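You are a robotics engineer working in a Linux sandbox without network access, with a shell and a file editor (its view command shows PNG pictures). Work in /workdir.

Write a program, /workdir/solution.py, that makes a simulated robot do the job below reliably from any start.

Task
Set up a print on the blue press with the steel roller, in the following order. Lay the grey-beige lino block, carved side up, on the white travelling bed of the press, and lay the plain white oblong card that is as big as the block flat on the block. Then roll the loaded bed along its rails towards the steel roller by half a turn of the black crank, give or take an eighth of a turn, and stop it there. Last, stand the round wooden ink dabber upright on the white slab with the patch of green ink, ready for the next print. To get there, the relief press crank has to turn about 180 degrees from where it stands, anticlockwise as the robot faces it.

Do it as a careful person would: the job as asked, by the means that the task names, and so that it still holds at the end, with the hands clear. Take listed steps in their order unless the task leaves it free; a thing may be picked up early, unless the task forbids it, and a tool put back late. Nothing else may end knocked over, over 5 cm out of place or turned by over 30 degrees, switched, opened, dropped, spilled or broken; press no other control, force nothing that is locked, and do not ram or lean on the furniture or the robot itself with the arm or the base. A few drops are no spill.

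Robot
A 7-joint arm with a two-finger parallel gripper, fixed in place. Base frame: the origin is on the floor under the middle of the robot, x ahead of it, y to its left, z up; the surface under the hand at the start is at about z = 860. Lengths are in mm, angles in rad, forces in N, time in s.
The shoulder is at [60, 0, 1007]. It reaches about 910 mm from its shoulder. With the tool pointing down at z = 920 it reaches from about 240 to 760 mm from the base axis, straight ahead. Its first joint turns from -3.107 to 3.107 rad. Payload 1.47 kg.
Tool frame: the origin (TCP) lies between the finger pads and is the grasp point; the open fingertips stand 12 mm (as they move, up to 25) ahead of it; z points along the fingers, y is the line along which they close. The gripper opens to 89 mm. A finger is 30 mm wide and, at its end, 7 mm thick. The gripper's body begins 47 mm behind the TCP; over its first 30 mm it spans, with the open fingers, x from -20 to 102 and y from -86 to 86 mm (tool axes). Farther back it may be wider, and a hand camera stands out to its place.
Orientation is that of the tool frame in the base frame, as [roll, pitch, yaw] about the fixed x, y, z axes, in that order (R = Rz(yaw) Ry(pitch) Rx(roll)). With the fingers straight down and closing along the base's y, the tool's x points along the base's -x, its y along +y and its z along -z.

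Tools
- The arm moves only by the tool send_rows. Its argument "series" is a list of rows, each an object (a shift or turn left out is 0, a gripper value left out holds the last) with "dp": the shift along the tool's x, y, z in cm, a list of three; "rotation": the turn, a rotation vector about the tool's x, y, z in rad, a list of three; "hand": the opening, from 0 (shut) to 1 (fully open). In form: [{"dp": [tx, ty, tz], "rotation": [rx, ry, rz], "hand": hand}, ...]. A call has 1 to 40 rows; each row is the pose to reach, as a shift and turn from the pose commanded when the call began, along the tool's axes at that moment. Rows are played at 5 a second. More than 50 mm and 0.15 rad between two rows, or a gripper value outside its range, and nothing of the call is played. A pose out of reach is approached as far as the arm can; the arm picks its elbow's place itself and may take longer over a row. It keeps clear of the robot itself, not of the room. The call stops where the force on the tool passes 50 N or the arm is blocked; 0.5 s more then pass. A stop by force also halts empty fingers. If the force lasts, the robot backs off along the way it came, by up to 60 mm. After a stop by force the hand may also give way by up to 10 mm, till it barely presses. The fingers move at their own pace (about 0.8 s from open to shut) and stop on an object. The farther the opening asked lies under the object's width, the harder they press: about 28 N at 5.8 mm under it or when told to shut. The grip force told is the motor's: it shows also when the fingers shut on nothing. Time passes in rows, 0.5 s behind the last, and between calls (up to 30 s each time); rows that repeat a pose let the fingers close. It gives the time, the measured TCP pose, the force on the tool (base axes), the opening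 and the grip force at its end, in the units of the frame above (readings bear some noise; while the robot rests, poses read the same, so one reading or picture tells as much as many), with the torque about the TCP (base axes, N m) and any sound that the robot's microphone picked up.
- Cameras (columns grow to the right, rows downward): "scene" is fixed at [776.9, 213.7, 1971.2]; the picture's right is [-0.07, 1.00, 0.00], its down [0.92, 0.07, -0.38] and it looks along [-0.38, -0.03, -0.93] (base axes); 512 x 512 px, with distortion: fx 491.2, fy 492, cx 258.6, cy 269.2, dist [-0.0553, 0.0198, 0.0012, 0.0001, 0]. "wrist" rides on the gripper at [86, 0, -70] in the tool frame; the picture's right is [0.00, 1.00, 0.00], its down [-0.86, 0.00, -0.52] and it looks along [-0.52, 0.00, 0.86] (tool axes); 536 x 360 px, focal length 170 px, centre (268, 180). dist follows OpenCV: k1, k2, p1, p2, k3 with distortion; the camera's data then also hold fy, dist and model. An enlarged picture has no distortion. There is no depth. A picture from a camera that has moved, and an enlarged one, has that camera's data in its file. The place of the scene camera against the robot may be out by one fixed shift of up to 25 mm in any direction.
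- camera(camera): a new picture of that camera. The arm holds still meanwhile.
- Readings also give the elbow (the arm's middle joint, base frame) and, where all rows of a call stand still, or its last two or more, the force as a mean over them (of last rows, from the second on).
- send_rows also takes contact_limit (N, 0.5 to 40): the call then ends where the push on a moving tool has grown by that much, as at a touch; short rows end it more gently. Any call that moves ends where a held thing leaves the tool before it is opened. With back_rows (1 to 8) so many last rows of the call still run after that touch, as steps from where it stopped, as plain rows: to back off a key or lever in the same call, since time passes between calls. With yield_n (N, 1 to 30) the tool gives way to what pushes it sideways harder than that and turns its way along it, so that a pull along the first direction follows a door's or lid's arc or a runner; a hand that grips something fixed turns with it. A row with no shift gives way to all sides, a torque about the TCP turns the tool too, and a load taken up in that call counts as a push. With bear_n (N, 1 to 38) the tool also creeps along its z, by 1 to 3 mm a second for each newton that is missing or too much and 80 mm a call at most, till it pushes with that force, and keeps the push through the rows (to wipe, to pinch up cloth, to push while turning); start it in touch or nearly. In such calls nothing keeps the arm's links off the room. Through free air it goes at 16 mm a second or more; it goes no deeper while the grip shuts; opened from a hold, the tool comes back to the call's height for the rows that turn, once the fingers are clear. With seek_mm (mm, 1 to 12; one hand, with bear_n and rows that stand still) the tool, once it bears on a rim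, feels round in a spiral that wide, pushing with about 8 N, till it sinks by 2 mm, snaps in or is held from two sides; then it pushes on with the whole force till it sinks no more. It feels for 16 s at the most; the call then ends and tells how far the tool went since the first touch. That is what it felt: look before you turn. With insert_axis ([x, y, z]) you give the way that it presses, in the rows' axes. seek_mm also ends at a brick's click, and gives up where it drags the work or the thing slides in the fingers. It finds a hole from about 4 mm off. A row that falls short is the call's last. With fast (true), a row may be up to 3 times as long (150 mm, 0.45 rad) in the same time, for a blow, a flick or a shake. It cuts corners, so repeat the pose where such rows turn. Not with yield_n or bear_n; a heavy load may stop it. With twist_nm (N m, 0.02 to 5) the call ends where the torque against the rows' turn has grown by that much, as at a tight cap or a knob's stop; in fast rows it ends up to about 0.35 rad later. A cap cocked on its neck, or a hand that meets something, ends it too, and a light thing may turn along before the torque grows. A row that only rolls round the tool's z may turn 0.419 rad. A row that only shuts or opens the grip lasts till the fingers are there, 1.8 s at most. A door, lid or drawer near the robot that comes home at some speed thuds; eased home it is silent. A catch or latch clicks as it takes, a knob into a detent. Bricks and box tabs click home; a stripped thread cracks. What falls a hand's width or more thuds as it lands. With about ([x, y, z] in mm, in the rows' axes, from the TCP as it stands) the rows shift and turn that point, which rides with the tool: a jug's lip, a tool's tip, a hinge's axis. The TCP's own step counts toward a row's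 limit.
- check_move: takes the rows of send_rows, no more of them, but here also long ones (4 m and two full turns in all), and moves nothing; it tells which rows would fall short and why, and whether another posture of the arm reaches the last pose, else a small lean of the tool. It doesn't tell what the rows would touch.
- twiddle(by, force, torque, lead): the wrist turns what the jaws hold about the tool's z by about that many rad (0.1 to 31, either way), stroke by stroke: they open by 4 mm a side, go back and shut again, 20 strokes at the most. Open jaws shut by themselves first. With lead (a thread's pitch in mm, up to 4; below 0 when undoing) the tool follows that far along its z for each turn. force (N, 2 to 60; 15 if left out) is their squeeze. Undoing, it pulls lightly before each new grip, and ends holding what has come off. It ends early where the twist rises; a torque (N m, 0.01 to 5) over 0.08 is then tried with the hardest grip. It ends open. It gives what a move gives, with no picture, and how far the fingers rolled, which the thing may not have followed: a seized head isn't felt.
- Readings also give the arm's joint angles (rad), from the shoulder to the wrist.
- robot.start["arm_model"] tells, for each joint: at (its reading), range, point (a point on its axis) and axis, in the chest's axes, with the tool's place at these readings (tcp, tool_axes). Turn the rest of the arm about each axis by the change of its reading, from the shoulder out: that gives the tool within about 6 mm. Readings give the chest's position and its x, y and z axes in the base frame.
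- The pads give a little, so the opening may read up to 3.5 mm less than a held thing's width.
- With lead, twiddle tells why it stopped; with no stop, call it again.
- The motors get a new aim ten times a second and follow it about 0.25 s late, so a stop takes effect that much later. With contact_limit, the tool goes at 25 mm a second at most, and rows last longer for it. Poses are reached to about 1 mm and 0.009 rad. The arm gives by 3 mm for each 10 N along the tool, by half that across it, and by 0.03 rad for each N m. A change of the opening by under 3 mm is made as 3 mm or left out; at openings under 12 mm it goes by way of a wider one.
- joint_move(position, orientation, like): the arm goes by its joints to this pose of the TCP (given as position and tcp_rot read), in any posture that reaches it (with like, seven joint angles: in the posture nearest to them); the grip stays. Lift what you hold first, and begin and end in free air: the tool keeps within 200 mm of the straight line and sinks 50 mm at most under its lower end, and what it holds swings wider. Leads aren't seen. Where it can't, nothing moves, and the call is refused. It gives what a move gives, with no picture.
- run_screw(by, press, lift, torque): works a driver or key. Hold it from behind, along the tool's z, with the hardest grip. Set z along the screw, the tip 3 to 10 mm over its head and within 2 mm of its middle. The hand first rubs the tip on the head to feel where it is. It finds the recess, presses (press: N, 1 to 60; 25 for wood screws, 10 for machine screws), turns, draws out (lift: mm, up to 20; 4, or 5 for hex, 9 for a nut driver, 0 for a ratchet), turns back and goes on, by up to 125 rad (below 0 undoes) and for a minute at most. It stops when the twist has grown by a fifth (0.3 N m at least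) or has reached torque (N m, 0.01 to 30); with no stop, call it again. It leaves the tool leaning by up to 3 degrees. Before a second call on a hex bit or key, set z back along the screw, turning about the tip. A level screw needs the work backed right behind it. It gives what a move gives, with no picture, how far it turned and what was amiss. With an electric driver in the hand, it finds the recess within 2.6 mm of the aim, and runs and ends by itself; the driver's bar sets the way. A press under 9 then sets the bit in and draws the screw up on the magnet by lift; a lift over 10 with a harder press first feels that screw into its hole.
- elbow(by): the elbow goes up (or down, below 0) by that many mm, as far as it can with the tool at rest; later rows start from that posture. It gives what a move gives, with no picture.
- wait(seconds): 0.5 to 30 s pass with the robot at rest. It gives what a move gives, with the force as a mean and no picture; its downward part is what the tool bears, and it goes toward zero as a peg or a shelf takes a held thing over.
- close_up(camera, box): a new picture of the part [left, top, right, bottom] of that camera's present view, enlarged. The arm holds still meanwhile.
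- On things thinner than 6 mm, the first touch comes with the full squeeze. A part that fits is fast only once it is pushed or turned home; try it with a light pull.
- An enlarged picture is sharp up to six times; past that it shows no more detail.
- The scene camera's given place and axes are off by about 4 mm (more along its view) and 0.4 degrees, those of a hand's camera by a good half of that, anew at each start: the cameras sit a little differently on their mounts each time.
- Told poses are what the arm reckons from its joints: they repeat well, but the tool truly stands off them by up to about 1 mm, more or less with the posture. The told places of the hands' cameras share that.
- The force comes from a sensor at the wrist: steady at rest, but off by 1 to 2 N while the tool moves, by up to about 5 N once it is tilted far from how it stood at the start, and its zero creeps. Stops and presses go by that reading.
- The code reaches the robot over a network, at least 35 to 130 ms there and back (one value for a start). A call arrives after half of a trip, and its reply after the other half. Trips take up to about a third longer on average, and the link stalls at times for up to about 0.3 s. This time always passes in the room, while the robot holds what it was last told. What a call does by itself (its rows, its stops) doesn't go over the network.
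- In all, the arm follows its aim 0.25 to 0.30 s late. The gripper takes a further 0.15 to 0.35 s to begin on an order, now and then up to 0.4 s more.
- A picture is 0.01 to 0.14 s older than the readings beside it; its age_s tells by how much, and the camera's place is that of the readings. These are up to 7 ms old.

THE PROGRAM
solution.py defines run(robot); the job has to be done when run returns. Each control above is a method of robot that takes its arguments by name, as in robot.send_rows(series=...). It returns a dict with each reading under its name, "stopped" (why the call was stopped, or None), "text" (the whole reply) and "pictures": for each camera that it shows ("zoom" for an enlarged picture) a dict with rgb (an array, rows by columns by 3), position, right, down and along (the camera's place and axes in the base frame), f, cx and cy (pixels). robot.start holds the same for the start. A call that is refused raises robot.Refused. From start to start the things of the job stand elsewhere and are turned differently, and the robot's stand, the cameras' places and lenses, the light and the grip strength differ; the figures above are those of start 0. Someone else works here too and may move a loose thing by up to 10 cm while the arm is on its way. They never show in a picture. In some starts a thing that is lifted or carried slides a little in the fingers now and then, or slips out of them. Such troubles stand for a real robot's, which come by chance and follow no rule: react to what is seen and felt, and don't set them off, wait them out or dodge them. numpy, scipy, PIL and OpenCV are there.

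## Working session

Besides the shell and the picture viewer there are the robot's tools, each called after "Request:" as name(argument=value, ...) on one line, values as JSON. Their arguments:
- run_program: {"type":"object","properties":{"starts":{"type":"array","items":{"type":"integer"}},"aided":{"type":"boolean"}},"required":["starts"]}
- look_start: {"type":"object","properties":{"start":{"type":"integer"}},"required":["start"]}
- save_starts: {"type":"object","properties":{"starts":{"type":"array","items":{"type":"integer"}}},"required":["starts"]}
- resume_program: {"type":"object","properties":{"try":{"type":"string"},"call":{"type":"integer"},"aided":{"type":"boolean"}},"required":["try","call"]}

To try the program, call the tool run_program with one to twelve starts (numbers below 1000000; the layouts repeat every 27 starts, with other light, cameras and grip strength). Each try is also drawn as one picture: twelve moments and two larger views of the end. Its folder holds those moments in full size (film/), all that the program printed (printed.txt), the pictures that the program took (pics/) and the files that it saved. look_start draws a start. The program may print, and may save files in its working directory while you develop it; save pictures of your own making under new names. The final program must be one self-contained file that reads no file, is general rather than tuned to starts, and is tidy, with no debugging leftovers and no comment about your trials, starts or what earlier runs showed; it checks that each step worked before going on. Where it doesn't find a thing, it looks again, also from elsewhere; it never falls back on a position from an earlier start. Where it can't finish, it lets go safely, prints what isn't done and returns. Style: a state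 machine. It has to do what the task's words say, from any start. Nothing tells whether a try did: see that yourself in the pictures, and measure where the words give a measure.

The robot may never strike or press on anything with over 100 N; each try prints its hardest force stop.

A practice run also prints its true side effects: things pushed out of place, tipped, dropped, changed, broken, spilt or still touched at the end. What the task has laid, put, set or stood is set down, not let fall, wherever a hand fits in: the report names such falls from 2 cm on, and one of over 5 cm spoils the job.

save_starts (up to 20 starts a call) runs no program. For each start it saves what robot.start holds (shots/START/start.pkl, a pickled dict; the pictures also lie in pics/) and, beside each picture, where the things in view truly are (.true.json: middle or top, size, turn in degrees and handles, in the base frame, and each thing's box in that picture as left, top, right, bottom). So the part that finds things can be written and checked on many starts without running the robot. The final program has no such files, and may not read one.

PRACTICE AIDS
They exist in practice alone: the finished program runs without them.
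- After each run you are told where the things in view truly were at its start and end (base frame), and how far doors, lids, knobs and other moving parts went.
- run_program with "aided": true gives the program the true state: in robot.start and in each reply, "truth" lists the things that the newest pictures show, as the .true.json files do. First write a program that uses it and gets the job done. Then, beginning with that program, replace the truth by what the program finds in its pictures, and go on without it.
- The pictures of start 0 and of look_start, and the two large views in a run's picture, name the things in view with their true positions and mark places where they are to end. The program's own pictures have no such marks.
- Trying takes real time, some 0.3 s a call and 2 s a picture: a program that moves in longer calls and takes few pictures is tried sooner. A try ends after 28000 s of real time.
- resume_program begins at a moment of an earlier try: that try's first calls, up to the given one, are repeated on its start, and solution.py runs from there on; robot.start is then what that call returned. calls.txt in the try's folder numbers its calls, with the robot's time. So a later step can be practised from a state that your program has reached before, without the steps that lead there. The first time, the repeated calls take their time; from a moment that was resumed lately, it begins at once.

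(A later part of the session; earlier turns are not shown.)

View /workdir/runs/003_start19/pics/000_scene.png

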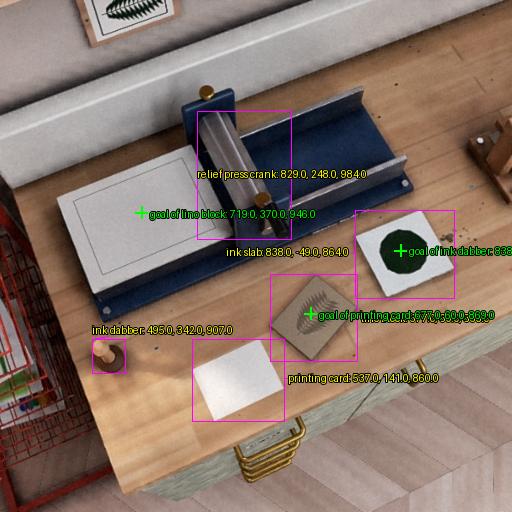

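View /workdir/tmp/s19.png

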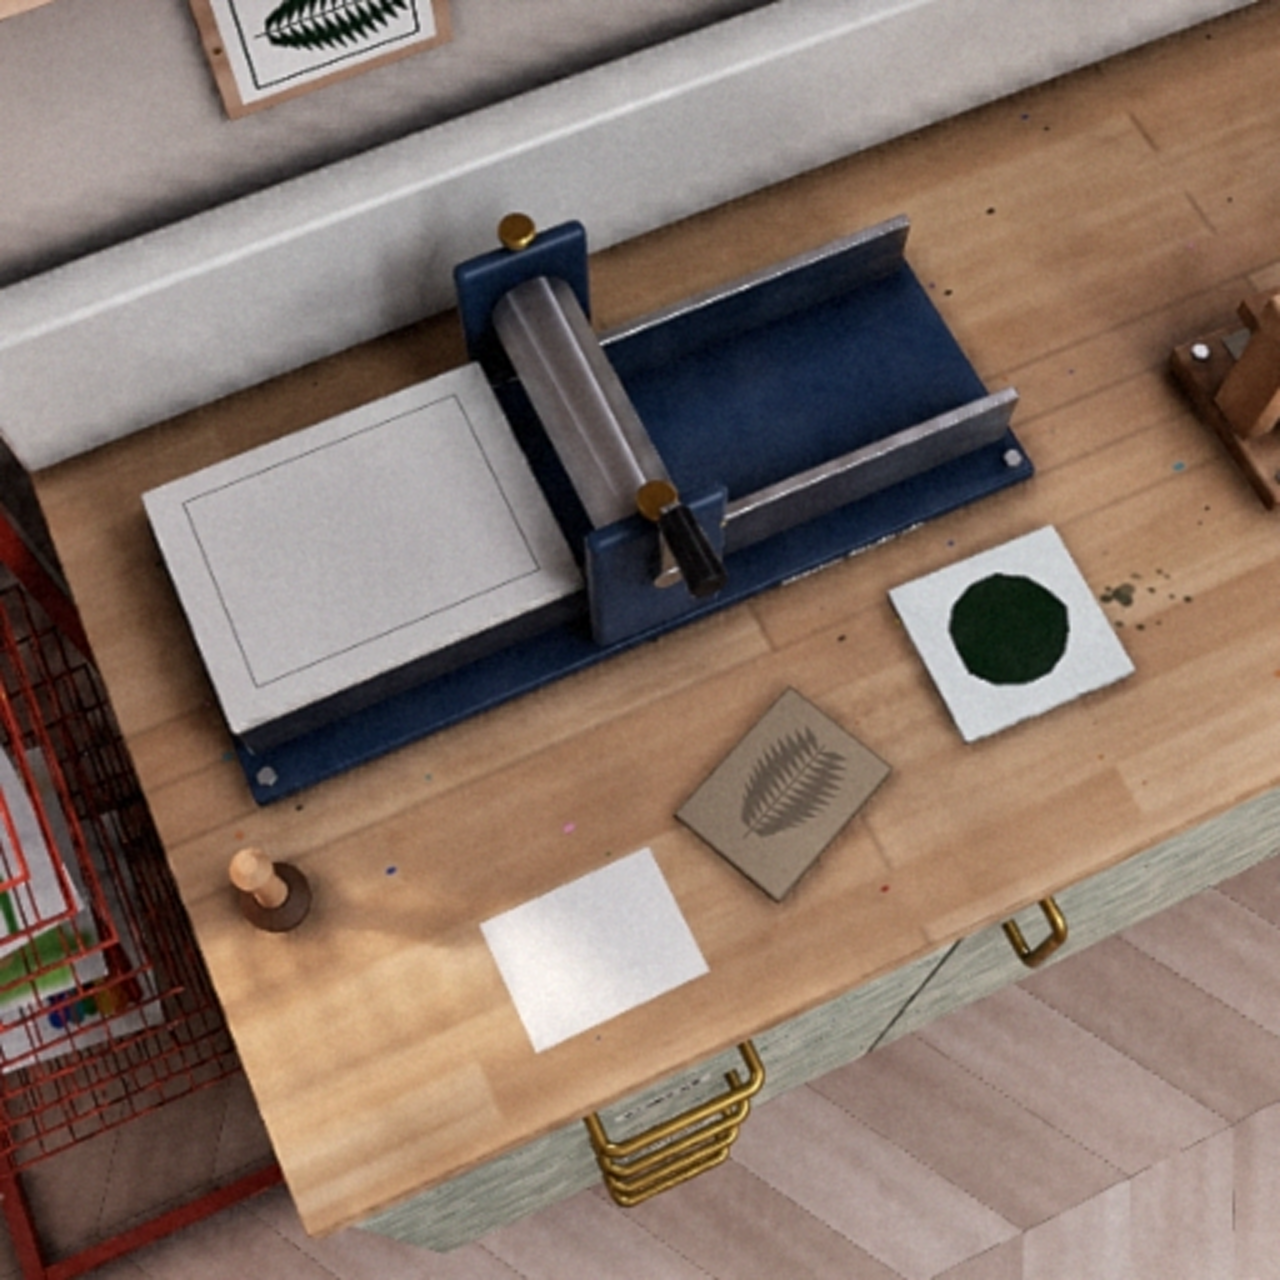

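View /workdir/tmp/w0.png

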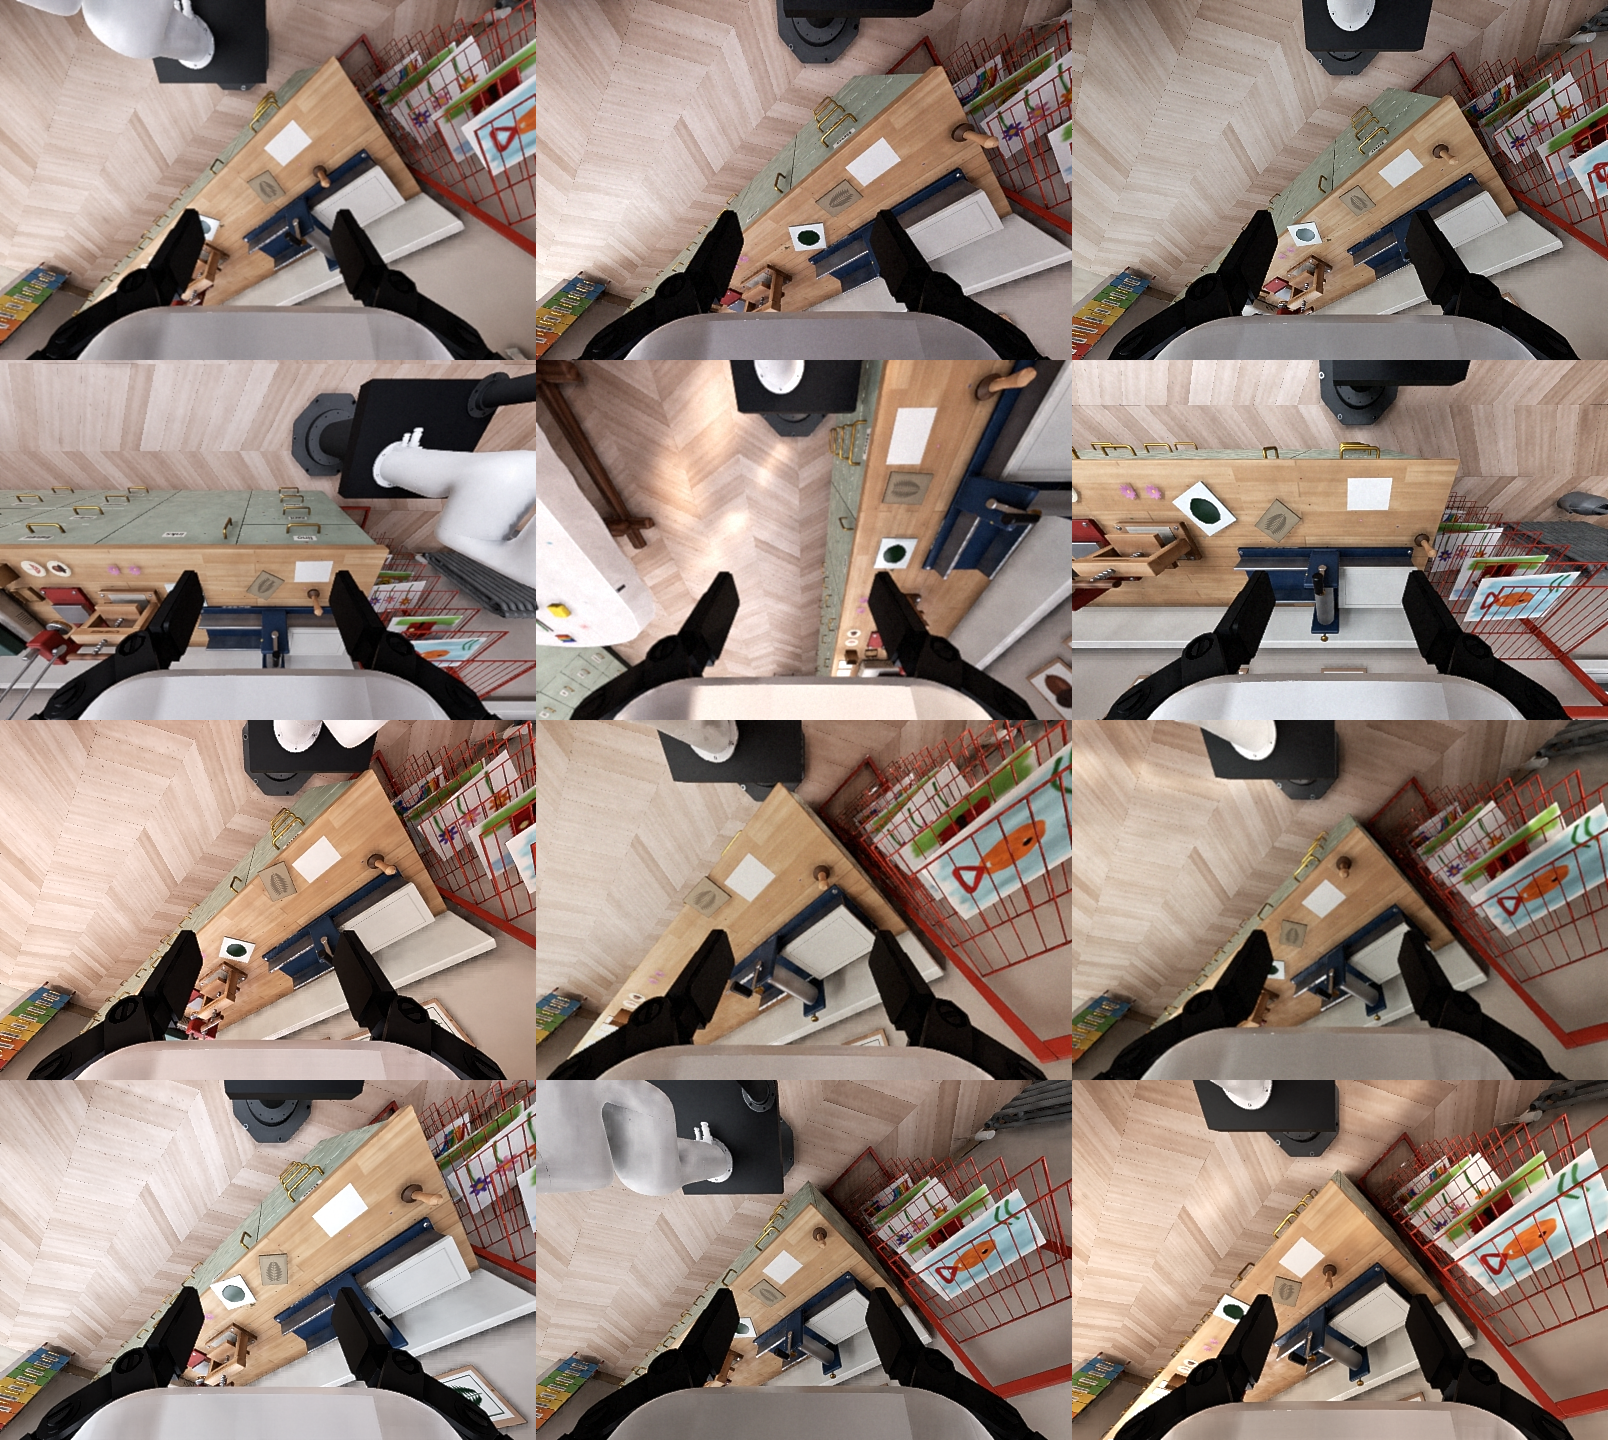

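```bash
cd /workdir; cat > tmp/base.py <<'E'
import numpy as np, cv2, pickle
from scipy.spatial.transform import Rotation as Rot
np.set_printoptions(precision=2,suppress=True,linewidth=200)
def unit(v):
    v=np.asarray(v,float); return v/np.linalg.norm(v)
def Rz(a): return Rot.from_euler('z',a).as_matrix()
class Arm:
    def __init__(s,robot):
        s.r=robot; s.take(robot.start,True); s.hand=1.0
    def take(s,rep,reset):
        s.rep=rep; s.p=np.array(rep['position'],float); s.R=Rot.from_euler('xyz',rep['tcp_rot']).as_matrix()
        s.f=np.array(rep['ft_force']); s.q=np.array(rep['joint angles'])
        if reset: s.cp,s.cR=s.p.copy(),s.R.copy()
    def rows(s,way,step=40,turn=0.14):
        out=[];p0,R0,h0=s.cp,s.cR,s.hand
        for w in way:
            p,R=np.array(w[0],float),w[1]; h=w[2] if len(w)>2 and w[2] is not None else h0
            rv=Rot.from_matrix(R0.T@R).as_rotvec()
            n=max(1,int(np.ceil(max(np.linalg.norm(p-p0)/step,np.linalg.norm(rv)/turn))))
            for i in range(1,n+1):
                out.append((p0+(p-p0)*i/n,R0@Rot.from_rotvec(rv*i/n).as_matrix(),h0+(h-h0)*i/n))
            p0,R0,h0=p,R,h
        return out
    def ser(s,rows):
        return [dict(dp=(s.cR.T@(p-s.cp)/10).tolist(),rotation=Rot.from_matrix(s.cR.T@R).as_rotvec().tolist(),hand=float(np.clip(h,0,1))) for p,R,h in rows]
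    def move(s,way,step=40,turn=0.14,verbose=True,**kw):
        rows=s.rows(way,step,turn)
        while rows:
            c,rows=rows[:40],rows[40:]
            rep=s.r.send_rows(series=s.ser(c),**kw)
            s.cp,s.cR,s.hand=c[-1]
            tp,tR=s.cp,s.cR
            s.take(rep,bool(rep['stopped']))
            if verbose: print('move t',rep['time_s'],'p',s.p,'err',s.p-tp,'rerr',Rot.from_matrix(s.R@tR.T).as_rotvec(degrees=True),'f',s.f,'gap',rep['finger_gap'],rep['finger_force'],'q',s.q,rep['stopped'],[ (k,v) for k,v in rep.items() if 'sound' in k])
            if rep['stopped']: return rep
        return rep
    def jmove(s,p,R,like=None):
        kw={} if like is None else dict(like=[float(x) for x in like])
        rep=s.r.joint_move(position=[float(x) for x in p],orientation=Rot.from_matrix(R).as_euler('xyz').tolist(),**kw)
        s.take(rep,True); print('jmove',s.p,s.p-p,s.q,rep['stopped']); return rep
def frame(robot):
    for t in robot.start['truth'] if isinstance(robot.start['truth'],list) else sum(robot.start['truth'].values(),[]):
        if t['name']=='relief press crank':
            v=-unit(t['axis']); u=np.array([v[1],-v[0],0]); o=np.array(t['pivot']); o[2]=0
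            return o,np.column_stack([u,v,[0,0,1]])
def down(yaw,tilt=0):
    # tool leaning so that z points towards heading yaw; camera on the near side
    R=np.diag([-1.,1,-1])
    return Rz(yaw)@Rot.from_euler('y',-tilt).as_matrix()@R
def side(yaw,tilt,cam):
    # fingers one over the other; z heads yaw, tilt below level; cam=+1 camera on left
    z=np.array([np.cos(tilt),0,-np.sin(tilt)]); x=np.array([0,cam,0.]); y=np.cross(z,x)
    return Rz(yaw)@np.column_stack([x,y,z])
E
cat tmp/base.py > solution.py; cat >> solution.py <<'E'
def run(robot):
    print(robot.start['truth'])
    a=Arm(robot); o,F=frame(robot); P=lambda u,v,z:o+F@[u,v,z]
    d=np.radians
    pics=[]
    def snap(cam='wrist',box=None):
        r=robot.camera(camera=cam) if box is None else robot.close_up(camera=cam,box=box)
        pics.extend(r['pictures'].values()); return r
    r=a.move([(P(-130,-300,1150),F@down(d(90),d(-20)))]); print(r['text']); print(r.keys(), r['pictures'].keys())
    r=snap(); print(r['text'])
    r=snap('wrist',[134,20,402,200]); print(r['text'], {k:(v if k!='rgb' else v.shape) for k,v in r['pictures']['zoom'].items()})
    r=snap('wrist',[168,20,368,220]); print({k:(v if k!='rgb' else v.shape) for k,v in r['pictures']['zoom'].items()})
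    a.move([(P(-160,-20,1130),F@down(d(90),d(0)))]); snap()
    a.move([(P(-160,-200,1130),F@down(d(90),d(0))),(P(-170,-200,1100),F@down(d(0),d(30)))]); snap(); snap('wrist',[134,20,402,200])
    a.move([(P(-100,-250,1100),F@down(d(50),d(50)))]); snap()
    a.move([(P(0,-300,1150),F@down(d(90),d(0)))]); snap()
    a.move([(P(0,-400,1000),F@down(d(90),d(0)))]); snap()
    snap('scene')
    pickle.dump(pics,open('pics.pkl','wb'))
E
```

```text
(no output)
```

Request:
run_program(starts=[4], aided=true)

```text
start 4: the program ran to its end; ended at 16 s after 16 calls; force stops 0; side effects: none; picture: runs/004_start4/film.png
truly, at the start (base frame, mm): lino block middle [356.0, 360.0, 863.0], turned -93.0 degrees; relief press bed top top [197.0, 620.0, 946.0], turned 0.0 degrees; printing card middle [230.0, 330.0, 860.0], turned 1.0 degrees; relief press crank middle [360.0, 612.0, 984.0], turned to 0.0 degrees (shut 0.0, open 667.0); ink dabber middle [136.0, 464.0, 907.0], turned -116.0 degrees; ink slab middle [584.0, 386.0, 864.0], turned 179.0 degrees
truly, at the end (base frame, mm): lino block middle [356.0, 360.0, 863.0], turned -93.0 degrees; relief press bed top top [197.0, 620.0, 946.0], turned 0.0 degrees; printing card middle [230.0, 330.0, 860.0], turned 1.0 degrees; relief press crank middle [360.0, 612.0, 984.0], turned to 0.0 degrees (shut 0.0, open 667.0); ink dabber middle [136.0, 464.0, 907.0], turned -116.0 degrees; ink slab middle [584.0, 386.0, 864.0], turned 179.0 degrees
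truly, parts that move: relief press crank turns from 0 (shut) to 667 (open) degrees: 0 at the start, 0 to 0 on the way, 0 at the end; relief press bed slides from 0 (shut) to 326 (open) mm: 0 at the start, 0 to 0 on the way, 0 at the end
ntre': [136.0, 464.0, 907.0], 'size': [46.0, 46.0, 95.0], 'yaw': -116.0, 'tilt': 0, 'foot_top_z': [860.0, 955.0]}, {'name': 'ink slab', 'centre': [584.0, 386.0, 864.0], 'size': [130.0, 120.0, 8.0], 'yaw': 179.0, 'tilt': 0, 'foot_top_z': [860.0, 868.0]}]
move t 3.0 p [ 230.5  320.3 1150.2] err [0.5 0.3 0.2] rerr [-0.11 -0.02 -0.  ] f [ 0.4  0.5 -0.4] gap 88.8 0.0 q [ 2.93 -0.6  -1.2   1.52 -0.55  2.17 -3.06] None []
time_s: 3.0
position: [230.5, 320.3, 1150.2]
tcp_rot: [3.142, -0.351, -1.571]
ft_force: [0.4, 0.5, -0.4]
moment: [-0.08, 0.04, -0.02]
finger_gap: 88.8
finger_force: 0.0
joint angles: [2.93, -0.599, -1.199, 1.517, -0.546, 2.173, -3.061]
elbow: [216.9, 17.2, 1259.8]
joints allow a turn about the tool's z of: [6.283, -0.175]
chest position: [0.3, 0.1, 1007.0]
chest axes: [[1.0, 0.0001, -0.0001], [-0.0001, 1.0, 0.0], [0.0001, 0.0, 1.0]]
dict_keys(['stopped', 'text', 'time_s', 'position', 'tcp_rot', 'ft_force', 'moment', 'finger_gap', 'finger_force', 'joint angles', 'elbow', "joints allow a turn about the tool's z of", 'chest position', 'chest axes', 'truth', 'pictures']) dict_keys([])
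taken
2.00 times; it has an f, cx and cy of its own {'position': array([ 229.8,  264.3, 1245.8]), 'right': array([-1., -0.,  0.]), 'down': array([-0.  ,  0.98,  0.19]), 'along': array([-0.  ,  0.19, -0.98]), 'f': 340.1, 'cx': 268.0, 'cy': 320.0, 'age_s': 0.09, 'rgb': (360, 536, 3)}
{'position': array([ 229.7,  264.3, 1245.8]), 'right': array([-1., -0.,  0.]), 'down': array([-0.  ,  0.98,  0.19]), 'along': array([-0.  ,  0.19, -0.98]), 'f': 306.1, 'cx': 268.0, 'cy': 288.0, 'age_s': 0.072, 'rgb': (360, 536, 3)}
move t 4.7 p [ 225.6  358.  1147.2] err [  25.6 -242.    17.2] rerr [-17.02   0.1   -0.08] f [0.5 0.2 0.1] gap 88.8 0.0 q [ 3.06 -0.57 -1.32  1.45 -0.55  2.11 -3.06] None []
move t 9.0 p [ 215.4  177.1 1170.9] err [  25.4 -242.9   70.9] rerr [-16.91  -0.31  -0.  ] f [ 0.   0.2 -0.4] gap 88.8 0.1 q [ 1.95 -0.78 -0.23  2.13 -0.7   2.09 -1.66] None []
move t 11.7 p [ 285.   129.5 1185.4] err [  25.  -240.5   85.4] rerr [-17.14  -0.05  -0.21] f [-0.8 -0.2  0.3] gap 88.8 0.1 q [ 2.23 -1.54 -0.2   2.36 -1.02  2.03 -2.5 ] None []
move t 14.0 p [ 364.8  102.5 1235.7] err [   4.8 -217.5   85.7] rerr [-7.17 -4.33 -7.1 ] f [ 0.1  0.2 -0.1] gap 88.8 0.1 q [ 2.71 -1.14 -0.47  1.44 -1.07  2.73 -3.06] None []
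move t 15.9 p [ 362.6    5.5 1122.6] err [   2.6 -214.5  122.6] rerr [-7.18 -4.56 -7.09] f [0.2 0.1 0.2] gap 88.8 0.0 q [ 2.44 -1.57 -0.4   1.94 -1.    2.73 -3.06] None []
```

View /workdir/runs/004_start4/film.png

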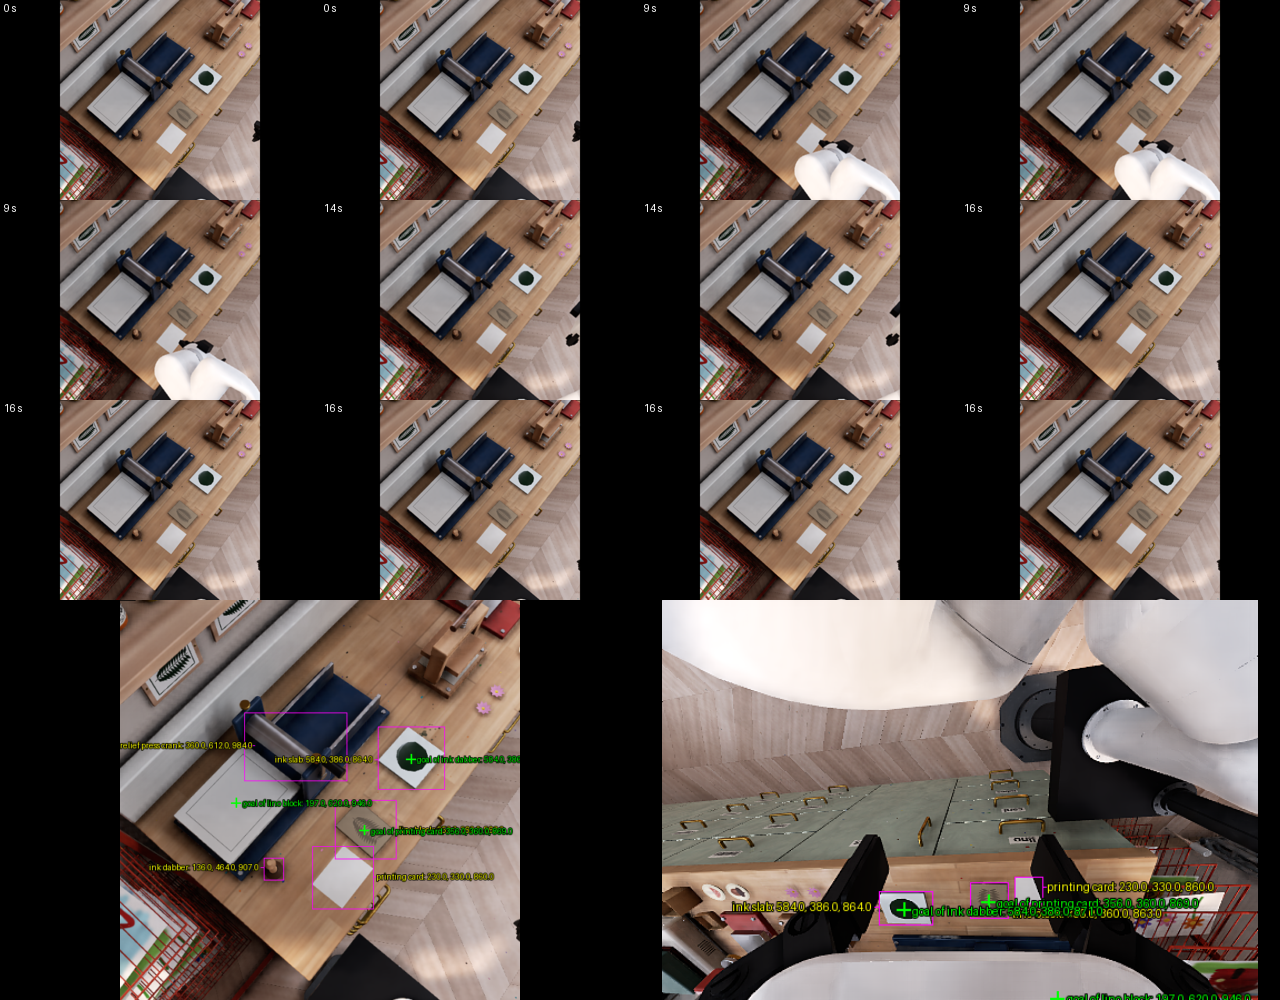

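```bash
cd /workdir; ls -R runs/004_start4 | head -70; cat runs/004_start4/calls.txt | cut -c1-250; python3 -c "
import cv2
print(cv2.imread('runs/004_start4/film.png').shape)
import glob
for f in sorted(glob.glob('runs/004_start4/film/*'))[:2]: print(f, cv2.imread(f).shape)"
```

```text
runs/004_start4:
calls.txt
film
film.png
pics
pics.pkl
printed.txt
solution.py

runs/004_start4/film:
00_0s.png
01_0s.png
02_9s.png
03_9s.png
04_9s.png
05_14s.png
06_14s.png
07_16s.png
08_16s.png
09_16s.png
10_16s.png
11_16s.png

runs/004_start4/pics:
000_scene.json
000_scene.png
000_wrist.json
000_wrist.png
002_wrist.json
002_wrist.png
003_zoom.json
003_zoom.png
004_zoom.json
004_zoom.png
006_wrist.json
006_wrist.png
009_wrist.json
009_wrist.png
010_zoom.json
010_zoom.png
012_wrist.json
012_wrist.png
014_wrist.json
014_wrist.png
017_wrist.json
017_wrist.png
018_scene.json
018_scene.png
1 3.0 s send_rows
2 3.2 s camera
3 3.5 s close_up
4 3.6 s close_up
5 4.7 s send_rows
6 4.9 s camera
7 9.0 s send_rows
8 9.2 s camera
9 9.3 s close_up
10 11.7 s send_rows
11 11.9 s camera
12 14.0 s send_rows
13 14.1 s camera
14 15.9 s send_rows
15 16.0 s camera
16 16.2 s camera
(1000, 1280, 3)
runs/004_start4/film/00_0s.png (400, 640, 3)
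runs/004_start4/film/01_0s.png (400, 640, 3)
```

```bash
cd /workdir; cat >> tmp/base.py <<'E'
def skew(a): return np.array([[0,-a[2],a[1]],[a[2],0,-a[0]],[-a[1],a[0],0]])
class Kin:
    def __init__(s,start):
        m=start['arm_model']; c=np.array(start['chest position']); A=np.array(start['chest axes']).T
        s.at=np.array(m['at']); s.lo,s.hi=np.array(m['range']).T
        s.pt=np.array(m['point'])@A.T+c; s.ax=np.array([unit(A@a) for a in m['axis']])
        s.tcp=A@m['tcp']+c; s.tool=A@np.array(m['tool_axes']).T
        s.K=np.array([skew(a) for a in s.ax])
    def chain(s,Q):
        N=len(Q); R=np.tile(np.eye(3),(N,1,1)); t=np.zeros((N,3)); Rs=[];ts=[]
        for j in range(7):
            d=(Q[:,j]-s.at[j])[:,None,None]
            Rj=np.eye(3)+np.sin(d)*s.K[j]+(1-np.cos(d))*(s.K[j]@s.K[j])
            t=t+np.einsum('nij,nj->ni',R,s.pt[j]-Rj@s.pt[j]); R=R@Rj
            Rs.append(R);ts.append(t)
        return np.stack(Rs,1),np.stack(ts,1)
    def fk(s,Q):
        Rs,ts=s.chain(Q); return Rs[:,6]@s.tcp+ts[:,6],Rs[:,6]@s.tool
    def solve(s,Q,p,R,iters=40,centre=0.0):
        Q=Q.copy()
        for it in range(iters+1):
            Rs,ts=s.chain(Q); tp=Rs[:,6]@s.tcp+ts[:,6]; tR=Rs[:,6]@s.tool
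            e=np.hstack([(p-tp)/300,Rot.from_matrix(R@tR.transpose(0,2,1)).as_rotvec()])
            if it==iters: break
            ax=np.einsum('njab,jb->nja',Rs,s.ax); pt=np.einsum('njab,jb->nja',Rs,s.pt)+ts
            J=np.concatenate([np.cross(ax,tp[:,None]-pt)/300,ax],2).transpose(0,2,1)
            Ji=J.transpose(0,2,1)@np.linalg.inv(J@J.transpose(0,2,1)+2e-3*np.eye(6))
            dq=np.einsum('nij,nj->ni',Ji,e)
            dq*=np.minimum(1,0.5/(np.abs(dq).max(1,keepdims=True)+1e-9))
            Q=np.clip(Q+dq,s.lo,s.hi)
        return Q,np.linalg.norm(e,axis=1)
    def postures(s,p,R,n=60,seed=0):
        Q=np.random.default_rng(seed).uniform(s.lo,s.hi,(n,7))*0.8
        Q,e=s.solve(Q,p,R,60); return Q[e<2e-3]
E
python3 - <<'E'
import re
s=open('/workdir/tmp/base.py').read()
s=s.replace("s.take(rep,bool(rep['stopped']))","s.take(rep,bool(rep['stopped']) or np.linalg.norm(np.array(rep['position'])-tp)>6)")
s=s.replace("            if rep['stopped']: return rep\n","            if rep['stopped'] or np.linalg.norm(s.p-tp)>6:\n                print('SHORT',rep['text'].replace('\\n',' | ')); return rep\n")
s+='''
def over(yaw,tilt=0):
    # camera towards heading yaw; fingers lean towards that heading by tilt
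    return Rz(yaw)@Rot.from_euler('y',-tilt).as_matrix()@np.diag([1.,-1,-1])
'''
open('/workdir/tmp/base.py','w').write(s)
E
cat tmp/base.py > tmp/t.py; cat >> tmp/t.py <<'E'
s=pickle.load(open('shots/4/start.pkl','rb')); k=Kin(s)
Q=np.array([[2.93, -0.599, -1.199, 1.517, -0.546, 2.173, -3.061],[0,0,0,0,0,0,0]])
print(k.fk(Q))
Rs,ts=k.chain(Q); print((np.einsum('njab,jb->nja',Rs,k.pt)+ts)[1]); print(np.einsum('njab,jb->nja',Rs,k.ax)[1])
import time;t=time.time()
print(k.postures(np.array([230,330,1100]),over(np.pi/2,0.5)),time.time()-t)
E
python3 tmp/t.py
```

```text
(array([[ 230.51,  320.46, 1150.29],
       [ -40.89,    0.08, 1889.29]]), array([[[ 0.  , -1.  ,  0.  ],
        [-0.94, -0.  , -0.34],
        [ 0.34, -0.  , -0.94]],

       [[-1.  ,  0.  , -0.  ],
        [-0.  , -1.  , -0.  ],
        [-0.  , -0.  ,  1.  ]]]))
[[  60.2     0.12 1007.  ]
 [  60.2     0.12 1007.  ]
 [  60.11    0.14 1299.99]
 [ 112.69    0.17 1300.05]
 [  35.2     0.15 1642.52]
 [  35.2     0.15 1642.52]
 [ -40.82    0.1  1739.49]]
[[ 0.  0.  1.]
 [-0.  1.  0.]
 [-0. -0.  1.]
 [-0.  1. -0.]
 [-0. -0.  1.]
 [-0.  1.  0.]
 [-0. -0.  1.]]
[[ 0.99 -0.7  -0.03  2.43  0.3   1.02 -0.72]
 [-1.19  0.98  2.48  2.41 -0.51  1.1  -0.05]
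 [ 0.64 -0.72  0.21  2.41  0.53  1.11 -0.9 ]
 [ 2.62 -0.78 -0.91  1.94  2.44 -1.23 -2.92]
 [ 1.82 -0.91 -0.6   2.42 -0.39  1.05 -0.15]
 [ 3.05  0.95 -2.54  2.35  0.95  1.48 -1.25]
 [-1.08  1.06  2.44  2.4  -0.62  1.16  0.04]
 [ 3.05 -1.21 -0.77  2.02  2.   -1.64 -2.53]
 [ 1.3  -0.74 -0.26  2.43  0.07  0.98 -0.53]
 [ 1.98 -1.01 -0.67  2.41 -0.55  1.12 -0.02]
 [-2.82 -1.95 -0.22  2.28 -1.48  2.48  0.63]
 [ 0.38 -0.77  0.37  2.39  0.68  1.2  -1.03]
 [-0.64  1.42  2.41  2.34 -0.99  1.53  0.34]
 [ 1.56 -0.25 -0.55  1.88 -2.98 -1.06  2.51]
 [-2.19  0.2   3.05  1.89 -2.8  -1.09  2.34]
 [-0.87 -0.82  0.97  2.02 -1.99 -1.66  1.58]
 [-2.5   0.21 -2.98  1.9  -2.73 -1.11  2.26]
 [-0.43  0.87  2.25  1.96  2.34 -1.3  -2.82]
 [ 1.1  -0.71 -0.12  2.43  0.22  1.   -0.65]
 [-1.06  0.39  2.28  1.88  3.01 -1.05  2.8 ]
 [ 0.98  1.95 -2.9   2.31 -1.94  3.04  0.49]
 [ 3.   -1.16 -0.8   2.01  2.05 -1.58 -2.56]
 [ 1.19 -0.72 -0.18  2.43  0.16  0.99 -0.6 ]
 [ 0.51  1.98  3.05  2.27 -1.57  2.64  0.64]
 [-1.88  0.73  2.91  2.43  0.1   0.99 -0.55]
 [ 3.04  0.96 -2.54  2.35  0.96  1.49 -1.25]
 [ 0.98  1.95 -2.9   2.31 -1.94  3.04  0.49]
 [ 0.71 -0.71  0.16  2.41  0.48  1.09 -0.87]
 [ 1.14 -0.71 -0.14  2.43  0.2   1.   -0.63]
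 [ 0.8   1.98 -3.02  2.28 -1.74  2.88  0.6 ]
 [ 2.96 -1.75 -0.55  2.3  -1.26  2.01  0.53]
 [ 2.27  0.82 -2.18  2.02 -1.99 -1.66  1.58]
 [ 2.16 -1.13 -0.73  2.39 -0.71  1.23  0.12]
 [ 2.56  0.54 -2.2   1.98 -2.22 -1.4   1.77]
 [ 1.4  -0.23 -0.44  1.88 -2.93 -1.06  2.46]
 [ 1.26 -0.73 -0.23  2.43  0.1   0.99 -0.55]
 [ 0.73 -0.71  0.15  2.41  0.47  1.08 -0.86]
 [ 1.59 -0.81 -0.46  2.43 -0.18  0.99 -0.33]
 [ 0.98  1.95 -2.9   2.31 -1.94  3.03  0.49]
 [-1.42  0.86  2.6   2.43 -0.29  1.02 -0.23]] 0.04066586494445801
```

```bash
cd /workdir; cat tmp/base.py > solution.py; cat >> solution.py <<'E'
def run(robot):
    a=Arm(robot); k=Kin(robot.start); o,F=frame(robot); P=lambda u,v,z:o+F@[u,v,z]
    d=np.radians
    pics=[]
    def snap(cam='wrist',box=None):
        r=robot.camera(camera=cam) if box is None else robot.close_up(camera=cam,box=box)
        pics.extend(r['pictures'].values()); return r
    def go(p,R):
        Q=k.postures(p,R,100); q=Q[np.argmin(np.abs(Q[:,2])+np.abs(Q[:,4])*.5)]
        print('like',q); r=a.jmove(p,R,q); print(r['text'].replace('\n',' | '))
    go(P(-130,-330,1200),F@over(d(90),d(31))); snap()
    a.move([(P(-130,-400,1050),F@over(d(90),d(31)))]); snap(); snap('wrist',[134,20,402,200])
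    a.move([(P(-130,-300,1150),F@over(d(90),d(31))),(P(-160,-80,1130),F@over(d(90),d(31)))]); snap(); snap('wrist',[134,20,402,200])
    a.move([(P(-130,-300,1150),F@over(d(90),d(70)))]); snap(); snap('wrist',[134,20,402,200])
    a.move([(P(-150,-220,1060),F@over(d(10),d(80)))]); snap(); snap('wrist',[134,60,402,240])
    a.move([(P(100,-250,1150),F@over(d(60),d(31)))]); snap()
    r=robot.check_move(series=a.ser([(P(100,-250,1150),F@over(d(60),d(31)),1),(P(400,250,1150),F@over(d(60),d(31)),1)])); print(r)
    r=robot.check_move(series=a.ser([(P(-200,-550,1000),F@over(d(60),d(31)),1)])); print(r['text'])
    r=robot.check_move(series=a.ser([(P(0,-250,1150),F@over(d(60),d(31)),1)])); print(r['text'])
    go(P(60,-300,1200),F@side(d(30),0,1))
    c=robot.start['pictures']['scene']; x=a.p-c['position']; z=x@c['along']; u=c['cx']+c['f']*(x@c['right'])/z; v=c['cy']+c['f']*(x@c['down'])/z
    snap('scene')
    pickle.dump(pics,open('pics.pkl','wb'))
E
```

```text
(no output)
```

Request:
run_program(starts=[4], aided=true)

```text
start 4: the program ran to its end; ended at 26 s after 21 calls; force stops 0; side effects: none; picture: runs/005_start4/film.png
truly, at the start (base frame, mm): lino block middle [356.0, 360.0, 863.0], turned -93.0 degrees; relief press bed top top [197.0, 620.0, 946.0], turned 0.0 degrees; printing card middle [230.0, 330.0, 860.0], turned 1.0 degrees; relief press crank middle [360.0, 612.0, 984.0], turned to 0.0 degrees (shut 0.0, open 667.0); ink dabber middle [136.0, 464.0, 907.0], turned -116.0 degrees; ink slab middle [584.0, 386.0, 864.0], turned 179.0 degrees
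truly, at the end (base frame, mm): lino block middle [356.0, 360.0, 863.0], turned -93.0 degrees; relief press bed top top [197.0, 620.0, 946.0], turned 0.0 degrees; printing card middle [230.0, 330.0, 860.0], turned 1.0 degrees; relief press crank middle [360.0, 612.0, 984.0], turned to 0.0 degrees (shut 0.0, open 667.0); ink dabber middle [136.0, 464.0, 907.0], turned -116.0 degrees; ink slab middle [584.0, 386.0, 864.0], turned 179.0 degrees
truly, parts that move: relief press crank turns from 0 (shut) to 667 (open) degrees: 0 at the start, 0 to 0 on the way, 0 at the end; relief press bed slides from 0 (shut) to 326 (open) mm: 0 at the start, 0 to 0 on the way, 0 at the end; lino drawer slides from 0 (shut) to 416 (open) mm: 0 at the start, 0 to 0 on the way, 0 at the end; tenth drying rack leaf turns from 0 (shut) to 40 (open) degrees: -0 at the start, -0 to -0 on the way, -0 at the end
7.9] | out of reach, approached as far as the arm can: row 9 (row 9: joint 1 at its end (1 is at the shoulder); short by 15.0 mm and 0.07 rad) | joints allow a turn about the tool's z of: [5.934, -0.175] | chest position: [0.2, 0.1, 1007.0] | chest axes: [[1.0, -0.0001, 0.0001], [0.0001, 1.0, 0.0], [-0.0001, 0.0, 1.0]]
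{'stopped': None, 'text': 'would fall short: row 1, 2 (row 1: joint 1 at its end (1 is at the shoulder); short by 13.0 mm and 0.07 rad; no clear posture reaches the last pose from here)', 'would fall short': 'row 1, 2 (row 1: joint 1 at its end (1 is at the shoulder); short by 13.0 mm and 0.07 rad; no clear posture reaches the last pose from here)', 'truth': [{'name': 'lino block', 'centre': [356.0, 360.0, 863.0], 'size': [120.0, 90.0, 6.0], 'yaw': -93.0, 'tilt': 0, 'foot_top_z': [860.0, 866.0]}, {'name': 'relief press bed top', 'top': [197.0, 620.0, 946.0], 'size': [240.0, 180.0], 'yaw': 0.0}, {'name': 'printing card', 'centre': [230.0, 330.0, 860.0], 'size': [120.0, 90.0, 1.0], 'yaw': 1.0, 'tilt': 0, 'foot_top_z': [860.0, 861.0]}, {'name': 'relief press crank', 'centre': [360.0, 612.0, 984.0], 'handles': [[360.0, 466.0, 1065.0]], 'moves': 'turns', 'axis': [0.0, -1.0, 0.0], 'pivot': [360.0, 620.0, 980.0], 'now': 0.0, 'shut_open': [0.0, 667.0]}, {'name': 'ink dabber', 'centre': [136.0, 464.0, 907.0], 'size': [46.0, 46.0, 95.0], 'yaw': -116.0, 'tilt': 0, 'foot_top_z': [860.0, 955.0]}, {'name': 'ink slab', 'centre': [584.0, 386.0, 864.0], 'size': [130.0, 120.0, 8.0], 'yaw': 179.0, 'tilt': 0, 'foot_top_z': [860.0, 868.0]}, {'name': 'relief press bed', 'centre': [197.0, 620.0, 940.0], 'moves': 'slides', 'axis': [1.0, 0.0, 0.0], 'now': 0.0, 'shut_open': [0.0, 326.0]}], 'pictures': {}}
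would fall short: row 1 (row 1: the arm would meet the robot's body; short by 20.0 mm and 0.0 rad; no clear posture reaches the last pose from here; it does with the tool turned by [-0.227, 0.122, 0.0] rad about the base axes)
every row is in reach
like [ 1.03 -0.33  0.03  2.62  0.74 -0.86 -2.09]
jmove [ 419.8  319.8 1200.5] [-0.2 -0.2  0.5] [ 1.17 -0.65 -0.34  2.49 -2.33  0.51  0.61] None
time_s: 26.1 | position: [419.8, 319.8, 1200.5] | tcp_rot: [1.574, 0.0, 2.096] | ft_force: [-0.9, -1.1, -0.1] | moment: [0.03, -0.02, 0.07] | finger_gap: 88.8 | finger_force: 0.0 | joint angles: [1.173, -0.651, -0.344, 2.489, -2.332, 0.513, 0.611] | elbow: [22.9, -134.0, 1269.9] | chest position: [0.2, 0.1, 1007.0] | chest axes: [[1.0, 0.0, 0.0], [0.0, 1.0, 0.0], [0.0, 0.0, 1.0]]
```

```bash
cd /workdir; grep -v truth runs/005_start4/printed.txt | cut -c1-600; ls runs/005_start4/pics
```

```text
like [ 0.81 -0.76 -0.01  2.18  0.37  1.33 -0.78]
jmove [ 229.8  290.3 1199.7] [-0.2  0.3 -0.3] [ 0.81 -0.75 -0.01  2.18  0.37  1.33 -0.79] None
time_s: 2.7 | position: [229.8, 290.3, 1199.7] | tcp_rot: [3.142, -0.539, 1.571] | ft_force: [-0.5, -1.1, 0.8] | moment: [0.09, -0.06, -0.03] | finger_gap: 88.8 | finger_force: 0.0 | joint angles: [0.808, -0.752, -0.007, 2.176, 0.372, 1.33, -0.787] | elbow: [-52.1, -116.8, 1256.8] | chest position: [0.2, 0.1, 1007.0] | chest axes: [[1.0, 0.0, 0.0], [0.0, 1.0, 0.0], [0.0, 0.0, 1.0]]
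move t 4.6 p [ 230.3  219.7 1049.3] err [ 0.3 -0.3 -0.7] rerr [0.11 0.03 0.14] f [-0.4 -0.9  0.9] gap 88.8 0.0 q [ 0.75 -1.06 -0.12  2.73  0.34  1.15 -0.99] None []
move t 8.5 p [ 200.7  539.2 1131.5] err [ 0.7 -0.8  1.5] rerr [-0.12 -0.03  0.05] f [-0.5 -1.   0.7] gap 88.8 0.1 q [ 0.84 -0.13  0.4   1.9   0.28  0.86 -0.45] None []
move t 10.7 p [ 230.6  319.2 1149.8] err [ 0.6 -0.8 -0.2] rerr [ 0.47  0.01 -0.19] f [-1.  -2.2  1. ] gap 88.8 0.1 q [ 1.06 -1.06 -0.18  2.79  1.03  0.58 -1.33] None []
move t 14.1 p [ 210.5  399.5 1061.4] err [ 0.5 -0.5  1.4] rerr [ 0.13 -0.08 -0.12] f [-0.8 -0.6 -0.5] gap 88.8 0.1 q [ 1.45  0.35  0.42  2.16  1.67 -1.61 -0.64] None []
move t 17.9 p [ 446.5  370.8 1146.1] err [-13.5   0.8  -3.9] rerr [ 1.64 -2.26 -2.71] f [-0.9 -0.6  0.5] gap 88.8 0.0 q [ 3.06 -0.66 -1.57  1.2   2.28 -1.29 -2.89] None []
SHORT time_s: 17.9 | position: [446.5, 370.8, 1146.1] | tcp_rot: [3.119, -0.586, 1.012] | ft_force: [-0.9, -0.6, 0.5] | moment: [0.04, -0.07, -0.03] | finger_gap: 88.8 | finger_force: 0.0 | joint angles: [3.065, -0.663, -1.569, 1.204, 2.279, -1.295, -2.887] | elbow: [244.1, 37.9, 1237.9] | out of reach, approached as far as the arm can: row 9 (row 9: joint 1 at its end (1 is at the shoulder); short by 15.0 mm and 0.07 rad) | joints allow a turn about the tool's z of: [5.934, -0.175] | chest position: [0.2, 0.1, 1007.0] | chest axes: [[1.0, -0.0001, 0.0001], [0.0001, 1.0, 0.0], [-0.0001, 0.0, 1
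would fall short: row 1 (row 1: the arm would meet the robot's body; short by 20.0 mm and 0.0 rad; no clear posture reaches the last pose from here; it does with the tool turned by [-0.227, 0.122, 0.0] rad about the base axes)
every row is in reach
like [ 1.03 -0.33  0.03  2.62  0.74 -0.86 -2.09]
jmove [ 419.8  319.8 1200.5] [-0.2 -0.2  0.5] [ 1.17 -0.65 -0.34  2.49 -2.33  0.51  0.61] None
time_s: 26.1 | position: [419.8, 319.8, 1200.5] | tcp_rot: [1.574, 0.0, 2.096] | ft_force: [-0.9, -1.1, -0.1] | moment: [0.03, -0.02, 0.07] | finger_gap: 88.8 | finger_force: 0.0 | joint angles: [1.173, -0.651, -0.344, 2.489, -2.332, 0.513, 0.611] | elbow: [22.9, -134.0, 1269.9] | chest position: [0.2, 0.1, 1007.0] | chest axes: [[1.0, 0.0, 0.0], [0.0, 1.0, 0.0], [0.0, 0.0, 1.0]]
000_scene.json
000_scene.png
000_wrist.json
000_wrist.png
002_wrist.json
002_wrist.png
004_wrist.json
004_wrist.png
005_zoom.json
005_zoom.png
008_wrist.json
008_wrist.png
009_zoom.json
009_zoom.png
011_wrist.json
011_wrist.png
012_zoom.json
012_zoom.png
015_wrist.json
015_wrist.png
016_zoom.json
016_zoom.png
018_wrist.json
018_wrist.png
024_scene.json
024_scene.png
```

```bash
cd /workdir; cat > tmp/mont.py <<'E'
import sys,cv2,numpy as np
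out,cols,sc=sys.argv[1],int(sys.argv[2]),float(sys.argv[3])
ims=[]
for f in sys.argv[4:]:
    im=cv2.imread(f); im=cv2.resize(im,None,fx=sc,fy=sc,interpolation=cv2.INTER_CUBIC if sc>1 else cv2.INTER_AREA)
    cv2.putText(im,f.split('/')[-1][:-4],(3,14),0,0.5,(0,0,255),1); ims.append(im)
h=max(i.shape[0] for i in ims); w=max(i.shape[1] for i in ims)
rows=-(-len(ims)//cols); M=np.zeros((rows*h,cols*w,3),np.uint8)
for n,im in enumerate(ims): M[n//cols*h:n//cols*h+im.shape[0],n%cols*w:n%cols*w+im.shape[1]]=im
cv2.imwrite(out,M)
E
cd runs/005_start4/pics; python3 ../../../tmp/mont.py ../../../tmp/a.png 3 1 002_wrist.png 004_wrist.png 005_zoom.png 008_wrist.png 009_zoom.png 011_wrist.png 012_zoom.png 015_wrist.png 016_zoom.png 018_wrist.png
```

```text
(no output)
```

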